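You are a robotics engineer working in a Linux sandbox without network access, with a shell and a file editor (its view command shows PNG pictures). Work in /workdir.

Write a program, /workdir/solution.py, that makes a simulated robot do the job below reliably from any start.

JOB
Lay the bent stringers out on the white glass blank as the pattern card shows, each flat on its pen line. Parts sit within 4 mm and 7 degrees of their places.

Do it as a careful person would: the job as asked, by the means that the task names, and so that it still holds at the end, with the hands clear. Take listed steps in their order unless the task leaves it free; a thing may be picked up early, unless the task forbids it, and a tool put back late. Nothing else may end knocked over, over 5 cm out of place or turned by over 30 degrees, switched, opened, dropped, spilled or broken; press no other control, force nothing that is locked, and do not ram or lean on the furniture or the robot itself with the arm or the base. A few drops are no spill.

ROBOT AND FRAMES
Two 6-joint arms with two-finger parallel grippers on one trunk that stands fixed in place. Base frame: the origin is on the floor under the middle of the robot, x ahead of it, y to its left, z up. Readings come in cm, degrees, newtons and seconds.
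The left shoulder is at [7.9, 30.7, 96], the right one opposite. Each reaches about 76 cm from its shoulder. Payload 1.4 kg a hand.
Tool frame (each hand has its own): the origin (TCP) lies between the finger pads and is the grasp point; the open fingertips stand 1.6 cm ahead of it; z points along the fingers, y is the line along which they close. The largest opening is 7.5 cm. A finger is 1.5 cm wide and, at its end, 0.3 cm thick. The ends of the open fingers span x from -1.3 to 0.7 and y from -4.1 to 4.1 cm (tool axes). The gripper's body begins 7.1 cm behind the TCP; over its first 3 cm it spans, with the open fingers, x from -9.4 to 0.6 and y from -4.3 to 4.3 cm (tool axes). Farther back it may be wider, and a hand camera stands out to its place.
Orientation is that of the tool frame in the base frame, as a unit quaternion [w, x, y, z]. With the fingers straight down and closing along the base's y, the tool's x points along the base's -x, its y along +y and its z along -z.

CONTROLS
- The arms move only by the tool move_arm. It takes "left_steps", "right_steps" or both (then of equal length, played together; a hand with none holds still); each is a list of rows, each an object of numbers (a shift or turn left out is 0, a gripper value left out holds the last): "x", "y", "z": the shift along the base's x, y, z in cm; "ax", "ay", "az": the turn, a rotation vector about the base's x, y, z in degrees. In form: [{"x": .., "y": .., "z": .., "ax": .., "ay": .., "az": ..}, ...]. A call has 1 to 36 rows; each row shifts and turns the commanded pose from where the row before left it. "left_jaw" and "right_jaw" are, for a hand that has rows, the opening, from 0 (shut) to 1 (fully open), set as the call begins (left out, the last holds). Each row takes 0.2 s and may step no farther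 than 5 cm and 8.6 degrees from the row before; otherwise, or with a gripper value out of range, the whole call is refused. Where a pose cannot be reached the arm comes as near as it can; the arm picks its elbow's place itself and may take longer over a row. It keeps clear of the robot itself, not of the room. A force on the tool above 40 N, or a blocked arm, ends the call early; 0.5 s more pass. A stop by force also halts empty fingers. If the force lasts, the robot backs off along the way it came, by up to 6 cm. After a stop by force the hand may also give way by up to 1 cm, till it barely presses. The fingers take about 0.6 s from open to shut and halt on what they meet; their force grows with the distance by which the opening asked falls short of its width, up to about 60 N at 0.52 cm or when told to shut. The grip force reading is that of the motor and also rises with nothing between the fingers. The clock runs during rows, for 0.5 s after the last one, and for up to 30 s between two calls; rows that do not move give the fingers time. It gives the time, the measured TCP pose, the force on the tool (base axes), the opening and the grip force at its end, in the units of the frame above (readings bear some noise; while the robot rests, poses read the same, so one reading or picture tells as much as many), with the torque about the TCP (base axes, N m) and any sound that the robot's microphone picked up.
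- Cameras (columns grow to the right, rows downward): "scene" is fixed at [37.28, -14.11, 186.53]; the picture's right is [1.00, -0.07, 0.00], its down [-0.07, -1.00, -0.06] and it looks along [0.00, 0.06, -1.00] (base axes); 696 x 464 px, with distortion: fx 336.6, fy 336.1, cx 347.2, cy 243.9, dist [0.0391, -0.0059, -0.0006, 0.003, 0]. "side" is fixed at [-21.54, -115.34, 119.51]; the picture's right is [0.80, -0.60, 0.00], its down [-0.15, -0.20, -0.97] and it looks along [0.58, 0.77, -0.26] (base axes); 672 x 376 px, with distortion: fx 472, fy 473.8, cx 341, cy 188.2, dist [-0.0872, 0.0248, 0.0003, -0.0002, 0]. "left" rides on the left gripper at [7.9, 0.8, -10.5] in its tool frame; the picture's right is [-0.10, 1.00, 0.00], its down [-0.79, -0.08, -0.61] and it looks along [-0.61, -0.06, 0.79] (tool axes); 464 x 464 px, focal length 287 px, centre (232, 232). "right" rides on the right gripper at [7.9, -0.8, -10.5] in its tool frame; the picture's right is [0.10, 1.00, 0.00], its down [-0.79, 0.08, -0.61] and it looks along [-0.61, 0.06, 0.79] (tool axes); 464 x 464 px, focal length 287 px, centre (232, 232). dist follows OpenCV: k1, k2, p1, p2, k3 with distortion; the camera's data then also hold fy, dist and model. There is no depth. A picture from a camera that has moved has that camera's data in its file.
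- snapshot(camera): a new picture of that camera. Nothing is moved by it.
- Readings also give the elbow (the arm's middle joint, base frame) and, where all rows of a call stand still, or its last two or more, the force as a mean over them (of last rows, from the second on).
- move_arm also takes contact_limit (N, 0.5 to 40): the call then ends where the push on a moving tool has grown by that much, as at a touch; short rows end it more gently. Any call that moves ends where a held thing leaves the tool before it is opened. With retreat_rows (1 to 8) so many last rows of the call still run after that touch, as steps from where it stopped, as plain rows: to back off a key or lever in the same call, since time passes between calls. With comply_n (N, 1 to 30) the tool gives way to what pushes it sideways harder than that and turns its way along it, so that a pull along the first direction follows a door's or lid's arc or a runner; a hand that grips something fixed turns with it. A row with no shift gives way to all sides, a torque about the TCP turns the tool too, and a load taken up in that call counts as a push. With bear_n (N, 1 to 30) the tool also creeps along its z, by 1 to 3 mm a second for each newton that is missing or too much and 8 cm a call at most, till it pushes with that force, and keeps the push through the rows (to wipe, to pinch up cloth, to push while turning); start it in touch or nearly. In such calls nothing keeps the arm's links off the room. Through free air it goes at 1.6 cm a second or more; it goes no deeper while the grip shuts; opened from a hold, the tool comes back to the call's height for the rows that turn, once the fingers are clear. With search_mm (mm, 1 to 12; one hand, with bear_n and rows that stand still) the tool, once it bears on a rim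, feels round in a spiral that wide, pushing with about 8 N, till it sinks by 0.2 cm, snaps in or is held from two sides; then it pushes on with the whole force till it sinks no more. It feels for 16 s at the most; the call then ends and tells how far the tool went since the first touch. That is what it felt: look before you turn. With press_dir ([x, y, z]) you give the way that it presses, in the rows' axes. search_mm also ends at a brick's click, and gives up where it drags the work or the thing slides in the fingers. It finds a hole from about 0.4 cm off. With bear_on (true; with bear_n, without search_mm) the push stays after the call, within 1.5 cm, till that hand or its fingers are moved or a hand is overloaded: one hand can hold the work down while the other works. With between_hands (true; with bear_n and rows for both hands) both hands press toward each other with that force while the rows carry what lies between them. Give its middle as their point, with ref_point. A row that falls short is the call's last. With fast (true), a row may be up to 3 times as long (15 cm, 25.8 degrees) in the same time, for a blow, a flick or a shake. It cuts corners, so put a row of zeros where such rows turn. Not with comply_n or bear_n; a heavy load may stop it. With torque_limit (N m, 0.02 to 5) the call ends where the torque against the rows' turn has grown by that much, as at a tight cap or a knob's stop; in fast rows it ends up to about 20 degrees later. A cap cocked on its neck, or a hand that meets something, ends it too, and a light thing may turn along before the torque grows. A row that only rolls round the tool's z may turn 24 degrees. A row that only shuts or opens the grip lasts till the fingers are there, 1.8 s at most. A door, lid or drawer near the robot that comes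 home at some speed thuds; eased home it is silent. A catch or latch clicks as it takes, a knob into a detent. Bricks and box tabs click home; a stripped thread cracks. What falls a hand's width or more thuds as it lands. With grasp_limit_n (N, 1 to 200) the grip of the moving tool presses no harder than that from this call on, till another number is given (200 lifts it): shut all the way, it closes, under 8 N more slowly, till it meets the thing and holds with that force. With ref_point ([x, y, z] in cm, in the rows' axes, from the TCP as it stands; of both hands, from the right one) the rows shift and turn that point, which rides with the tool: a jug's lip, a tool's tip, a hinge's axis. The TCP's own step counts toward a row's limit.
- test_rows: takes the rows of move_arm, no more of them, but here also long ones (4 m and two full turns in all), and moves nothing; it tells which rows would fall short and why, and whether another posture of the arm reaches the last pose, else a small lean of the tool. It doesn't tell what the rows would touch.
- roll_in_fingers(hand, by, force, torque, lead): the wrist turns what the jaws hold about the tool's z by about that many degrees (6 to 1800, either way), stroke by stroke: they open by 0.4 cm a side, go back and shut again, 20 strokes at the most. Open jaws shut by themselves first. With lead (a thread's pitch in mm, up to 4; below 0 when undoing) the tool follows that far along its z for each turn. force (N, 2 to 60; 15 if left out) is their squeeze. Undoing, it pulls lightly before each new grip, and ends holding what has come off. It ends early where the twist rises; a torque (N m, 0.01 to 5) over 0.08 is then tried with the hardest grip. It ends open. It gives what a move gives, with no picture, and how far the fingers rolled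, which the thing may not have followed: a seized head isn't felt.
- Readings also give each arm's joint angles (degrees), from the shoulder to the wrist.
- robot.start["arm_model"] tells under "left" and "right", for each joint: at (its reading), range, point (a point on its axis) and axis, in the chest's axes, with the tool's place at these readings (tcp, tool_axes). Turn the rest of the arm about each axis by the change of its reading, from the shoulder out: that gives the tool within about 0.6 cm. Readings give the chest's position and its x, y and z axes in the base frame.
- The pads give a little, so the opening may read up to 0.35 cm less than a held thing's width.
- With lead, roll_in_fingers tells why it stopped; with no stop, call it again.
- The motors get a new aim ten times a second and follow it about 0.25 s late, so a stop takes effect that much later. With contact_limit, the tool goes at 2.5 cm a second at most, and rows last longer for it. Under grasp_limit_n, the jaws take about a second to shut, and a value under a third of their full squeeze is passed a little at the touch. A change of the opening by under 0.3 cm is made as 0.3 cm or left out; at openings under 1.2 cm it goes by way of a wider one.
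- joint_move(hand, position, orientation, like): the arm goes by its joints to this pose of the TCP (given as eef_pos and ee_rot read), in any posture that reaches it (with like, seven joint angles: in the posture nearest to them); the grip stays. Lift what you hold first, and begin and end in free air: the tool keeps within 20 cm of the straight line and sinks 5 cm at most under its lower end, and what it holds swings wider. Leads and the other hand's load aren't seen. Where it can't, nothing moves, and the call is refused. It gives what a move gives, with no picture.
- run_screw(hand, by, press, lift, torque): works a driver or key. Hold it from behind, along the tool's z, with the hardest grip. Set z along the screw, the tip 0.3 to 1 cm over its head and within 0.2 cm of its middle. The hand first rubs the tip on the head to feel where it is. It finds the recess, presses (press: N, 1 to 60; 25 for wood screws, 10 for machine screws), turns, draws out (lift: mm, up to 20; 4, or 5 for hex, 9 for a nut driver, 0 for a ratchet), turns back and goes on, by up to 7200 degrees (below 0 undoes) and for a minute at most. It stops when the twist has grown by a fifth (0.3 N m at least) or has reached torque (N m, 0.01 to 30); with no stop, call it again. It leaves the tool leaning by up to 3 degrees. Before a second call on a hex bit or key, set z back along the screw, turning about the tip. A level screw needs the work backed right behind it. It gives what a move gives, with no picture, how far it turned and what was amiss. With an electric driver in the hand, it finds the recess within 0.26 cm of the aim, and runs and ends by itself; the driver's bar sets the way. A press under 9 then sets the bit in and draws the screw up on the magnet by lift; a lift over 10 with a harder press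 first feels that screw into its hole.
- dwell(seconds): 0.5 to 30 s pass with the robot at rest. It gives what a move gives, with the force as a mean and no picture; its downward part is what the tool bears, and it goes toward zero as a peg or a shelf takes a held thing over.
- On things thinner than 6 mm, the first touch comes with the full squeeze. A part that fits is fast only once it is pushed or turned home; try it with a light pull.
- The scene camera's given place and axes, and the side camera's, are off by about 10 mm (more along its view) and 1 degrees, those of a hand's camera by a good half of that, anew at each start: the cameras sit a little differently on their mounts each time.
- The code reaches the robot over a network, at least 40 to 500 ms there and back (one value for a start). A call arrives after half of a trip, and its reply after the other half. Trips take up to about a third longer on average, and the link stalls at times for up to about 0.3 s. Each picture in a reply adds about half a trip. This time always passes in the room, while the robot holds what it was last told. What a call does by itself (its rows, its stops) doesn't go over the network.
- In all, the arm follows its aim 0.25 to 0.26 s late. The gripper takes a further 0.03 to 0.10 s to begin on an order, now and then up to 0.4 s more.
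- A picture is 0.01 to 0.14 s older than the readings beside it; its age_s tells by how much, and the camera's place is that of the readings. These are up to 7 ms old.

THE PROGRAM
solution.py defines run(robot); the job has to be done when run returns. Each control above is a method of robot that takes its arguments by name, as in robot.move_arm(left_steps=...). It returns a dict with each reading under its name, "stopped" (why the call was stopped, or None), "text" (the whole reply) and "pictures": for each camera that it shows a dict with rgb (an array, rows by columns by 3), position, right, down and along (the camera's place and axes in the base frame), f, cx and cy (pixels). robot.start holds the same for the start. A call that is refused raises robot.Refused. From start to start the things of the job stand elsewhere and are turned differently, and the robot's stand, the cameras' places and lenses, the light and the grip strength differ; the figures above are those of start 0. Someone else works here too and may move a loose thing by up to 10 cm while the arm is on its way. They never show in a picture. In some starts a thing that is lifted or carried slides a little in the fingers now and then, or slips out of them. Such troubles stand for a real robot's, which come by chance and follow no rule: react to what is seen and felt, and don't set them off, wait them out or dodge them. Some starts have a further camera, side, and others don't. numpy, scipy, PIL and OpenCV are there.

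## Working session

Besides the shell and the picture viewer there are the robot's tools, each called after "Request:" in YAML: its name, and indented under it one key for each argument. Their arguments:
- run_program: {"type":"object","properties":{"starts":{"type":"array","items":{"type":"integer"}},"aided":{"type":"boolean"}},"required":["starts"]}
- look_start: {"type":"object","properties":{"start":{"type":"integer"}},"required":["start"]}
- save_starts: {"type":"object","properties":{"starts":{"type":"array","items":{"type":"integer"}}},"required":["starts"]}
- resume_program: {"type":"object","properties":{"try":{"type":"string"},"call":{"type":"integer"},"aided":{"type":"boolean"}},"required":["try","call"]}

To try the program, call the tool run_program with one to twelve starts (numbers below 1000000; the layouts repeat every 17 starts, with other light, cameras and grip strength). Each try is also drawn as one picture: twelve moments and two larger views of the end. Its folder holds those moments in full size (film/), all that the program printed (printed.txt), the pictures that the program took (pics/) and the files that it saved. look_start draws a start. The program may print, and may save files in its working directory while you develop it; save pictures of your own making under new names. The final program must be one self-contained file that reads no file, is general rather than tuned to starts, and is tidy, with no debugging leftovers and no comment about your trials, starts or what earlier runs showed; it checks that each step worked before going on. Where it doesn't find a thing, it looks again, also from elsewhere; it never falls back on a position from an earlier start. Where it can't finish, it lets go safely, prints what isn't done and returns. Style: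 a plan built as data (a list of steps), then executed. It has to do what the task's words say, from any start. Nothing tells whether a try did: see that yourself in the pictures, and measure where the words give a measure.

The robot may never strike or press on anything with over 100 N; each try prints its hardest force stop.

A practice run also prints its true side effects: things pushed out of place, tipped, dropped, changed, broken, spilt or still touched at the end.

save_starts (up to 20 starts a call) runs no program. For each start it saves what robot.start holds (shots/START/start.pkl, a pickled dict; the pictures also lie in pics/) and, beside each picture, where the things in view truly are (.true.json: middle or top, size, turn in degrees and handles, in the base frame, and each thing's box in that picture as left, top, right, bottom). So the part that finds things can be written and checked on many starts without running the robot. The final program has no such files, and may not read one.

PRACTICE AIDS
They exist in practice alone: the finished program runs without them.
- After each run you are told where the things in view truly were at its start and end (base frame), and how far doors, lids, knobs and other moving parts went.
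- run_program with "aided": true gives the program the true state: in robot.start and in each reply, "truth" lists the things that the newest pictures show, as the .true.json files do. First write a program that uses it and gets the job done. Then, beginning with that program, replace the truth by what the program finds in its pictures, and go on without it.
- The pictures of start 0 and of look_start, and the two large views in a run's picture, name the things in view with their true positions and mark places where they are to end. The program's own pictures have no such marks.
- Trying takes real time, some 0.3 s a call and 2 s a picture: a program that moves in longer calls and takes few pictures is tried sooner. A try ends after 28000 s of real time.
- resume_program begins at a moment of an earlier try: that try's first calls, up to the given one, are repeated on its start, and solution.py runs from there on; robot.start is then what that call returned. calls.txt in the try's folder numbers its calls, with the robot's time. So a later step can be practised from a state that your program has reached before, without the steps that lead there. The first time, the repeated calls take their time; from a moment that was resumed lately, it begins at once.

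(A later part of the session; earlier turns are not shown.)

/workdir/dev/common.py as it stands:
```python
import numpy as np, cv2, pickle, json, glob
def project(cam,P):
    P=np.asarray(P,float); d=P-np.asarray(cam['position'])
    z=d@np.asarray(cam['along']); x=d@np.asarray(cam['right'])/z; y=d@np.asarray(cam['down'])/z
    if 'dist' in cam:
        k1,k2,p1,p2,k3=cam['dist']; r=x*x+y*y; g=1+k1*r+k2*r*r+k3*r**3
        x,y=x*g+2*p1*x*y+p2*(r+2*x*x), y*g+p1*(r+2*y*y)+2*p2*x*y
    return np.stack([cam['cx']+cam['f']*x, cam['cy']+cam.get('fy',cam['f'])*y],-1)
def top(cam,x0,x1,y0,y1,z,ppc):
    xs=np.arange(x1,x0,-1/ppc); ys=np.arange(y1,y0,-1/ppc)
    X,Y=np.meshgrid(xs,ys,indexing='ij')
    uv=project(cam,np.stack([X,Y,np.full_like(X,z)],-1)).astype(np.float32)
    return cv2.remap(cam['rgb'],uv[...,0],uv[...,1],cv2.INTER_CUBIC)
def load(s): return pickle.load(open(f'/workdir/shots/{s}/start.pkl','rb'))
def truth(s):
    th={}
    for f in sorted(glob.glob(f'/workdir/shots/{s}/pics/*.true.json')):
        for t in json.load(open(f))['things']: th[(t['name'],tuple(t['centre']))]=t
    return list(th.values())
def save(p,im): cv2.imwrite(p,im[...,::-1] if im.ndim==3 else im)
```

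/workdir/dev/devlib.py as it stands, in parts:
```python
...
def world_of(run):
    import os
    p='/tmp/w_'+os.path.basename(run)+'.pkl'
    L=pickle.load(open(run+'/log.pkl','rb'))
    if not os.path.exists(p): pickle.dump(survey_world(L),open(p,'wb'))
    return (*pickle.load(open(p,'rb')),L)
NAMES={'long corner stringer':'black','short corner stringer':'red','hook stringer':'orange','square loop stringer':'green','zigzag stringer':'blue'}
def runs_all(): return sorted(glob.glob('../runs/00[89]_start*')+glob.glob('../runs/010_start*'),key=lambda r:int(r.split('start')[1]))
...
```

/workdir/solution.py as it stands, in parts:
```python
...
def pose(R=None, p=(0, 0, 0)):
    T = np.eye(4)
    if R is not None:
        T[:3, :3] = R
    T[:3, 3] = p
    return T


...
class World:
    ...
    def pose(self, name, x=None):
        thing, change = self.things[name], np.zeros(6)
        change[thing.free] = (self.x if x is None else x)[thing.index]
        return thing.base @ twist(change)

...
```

View /tmp/a.png

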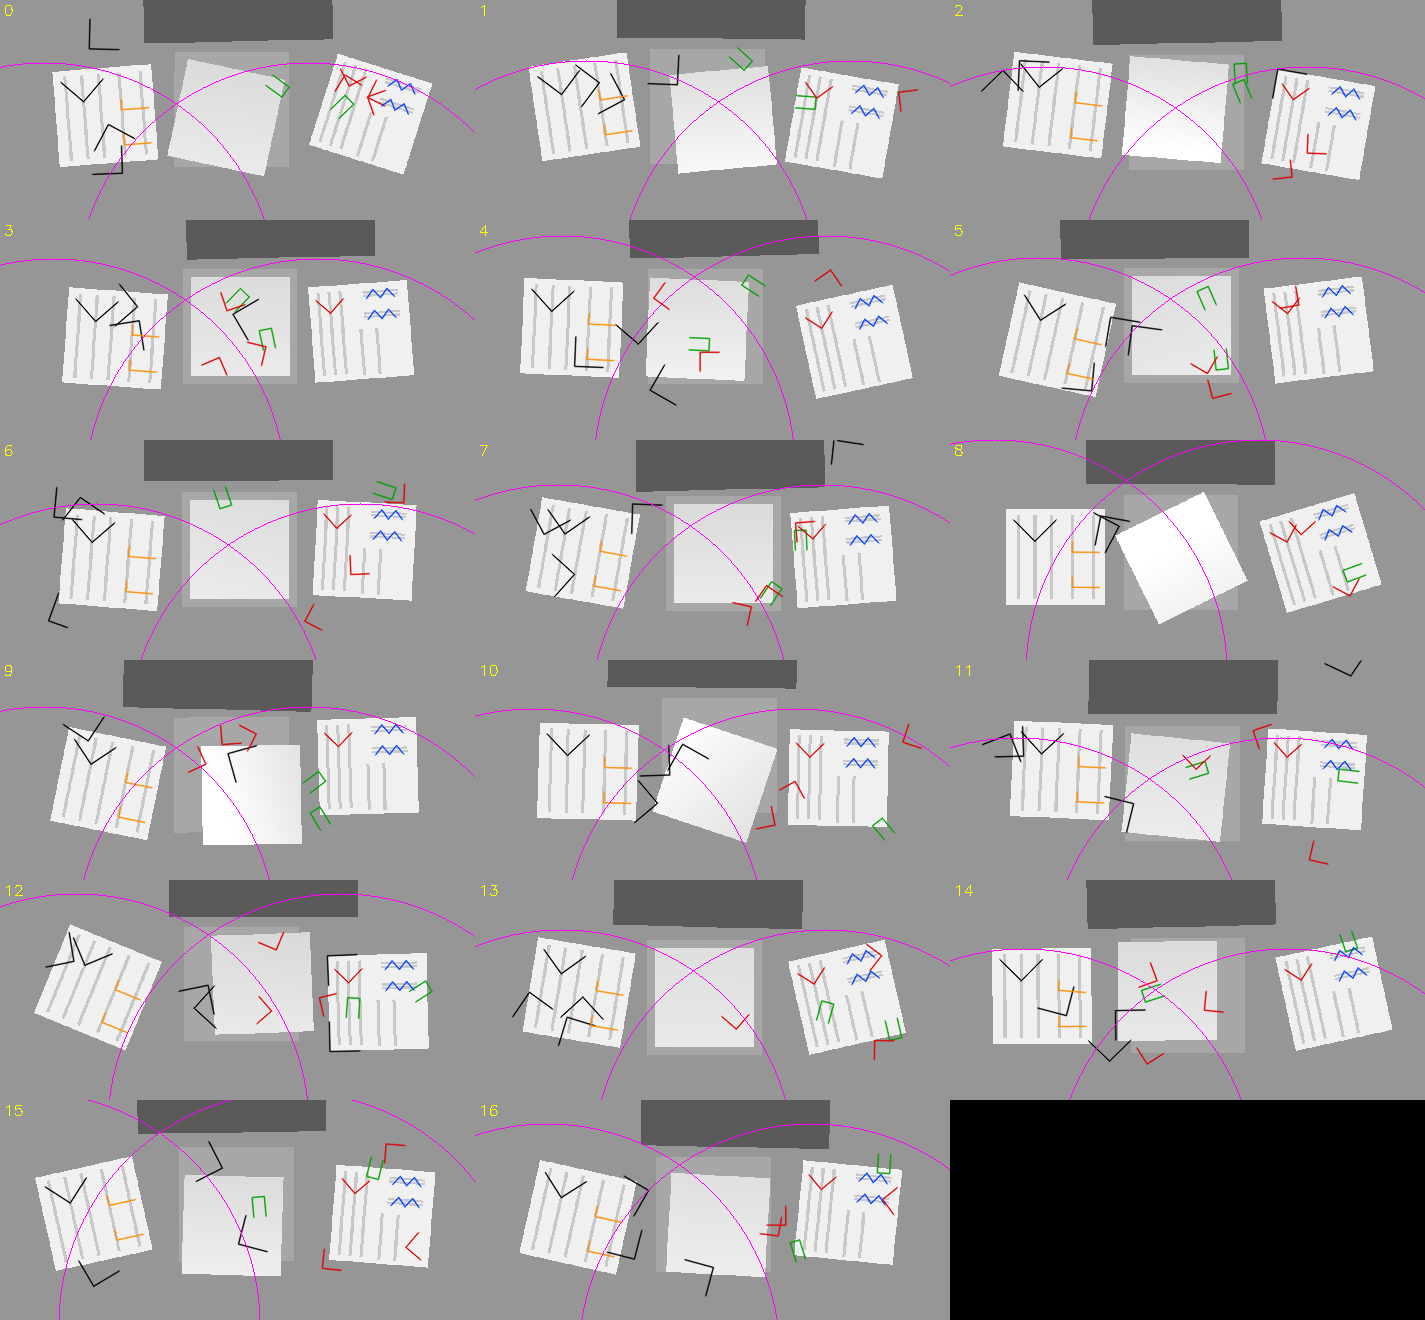

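```bash
cd /workdir/dev && python3 - <<'E'
from devlib import *
from common import truth
for run in runs_all():
    s=int(run.split('start')[1]); W,V,L=world_of(run); m=W.pose('mat')[:2,3]
    print(s,m.round(0),[(t['name'][:9],(np.array(t['centre'][:2])-m).round(0).tolist(),t['foot_top_z'][1]) for t in truth(s) if t['name'] not in NAMES and 'blank' not in t['name']])
E
cat ../runs/015_start2/calls.txt | tail -5 | cut -c1-250; grep -n "grasp_limit" -r ../runs/01[12]_start13/solution.py | head
```

```text
0 [ 48. -13.] [('matchbox', [-5.0, 68.0], 75.8)]
1 [48.  2.] [('ribbed co', [0.0, 28.0], 75.7), ('ribbed co', [-4.0, -31.0], 75.7), ('short can', [-33.0, -76.0], 81.8)]
2 [48. -2.] [('ribbed co', [-3.0, -30.0], 75.7), ('ribbed co', [2.0, 29.0], 75.7)]
3 [ 43. -13.] [('ribbed co', [-3.0, 28.0], 75.7)]
4 [38. -3.] [('ribbed co', [-0.0, 30.0], 75.7)]
5 [43. -3.] [('ribbed co', [-1.0, -31.0], 75.7)]
6 [48. -2.] [('ribbed co', [-2.0, 29.0], 75.7)]
7 [43. -8.] [('ribbed co', [-1.0, -27.0], 75.7)]
8 [ 33. -13.] [('ribbed co', [0.0, -32.0], 75.7), ('ribbed co', [-1.0, 29.0], 75.7), ('pattern c', [23.0, 0.0], 102.7)]
9 [ 43. -13.] [('matchbox', [-5.0, 68.0], 75.8), ('yellow pa', [-14.0, 80.0], 85.2)]
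10 [ 48. -13.] [('ribbed co', [-5.0, -27.0], 75.7), ('ribbed co', [-4.0, 30.0], 75.7)]
11 [48. -8.] [('matchbox', [-5.0, 68.0], 75.8)]
12 [38. -8.] [('ribbed co', [-4.0, -31.0], 75.7)]
13 [43. -2.] [('ribbed co', [1.0, 28.0], 75.7)]
14 [48. -8.] [('ribbed co', [0.0, 33.0], 75.7)]
15 [ 33. -17.] [('ribbed co', [-3.0, -33.0], 75.7), ('ribbed co', [-2.0, 32.0], 75.7)]
16 [38. -8.] [('ribbed co', [-1.0, 31.0], 75.7)]
99 173.7 s move_arm
100 176.3 s move_arm
101 179.6 s move_arm
102 181.5 s move_arm
103 181.6 s snapshot
../runs/012_start13/solution.py:21:        m.play([m.command]*5,opening=0,**({'grasp_limit_n':limit} if limit else {})); shot('shut')
```

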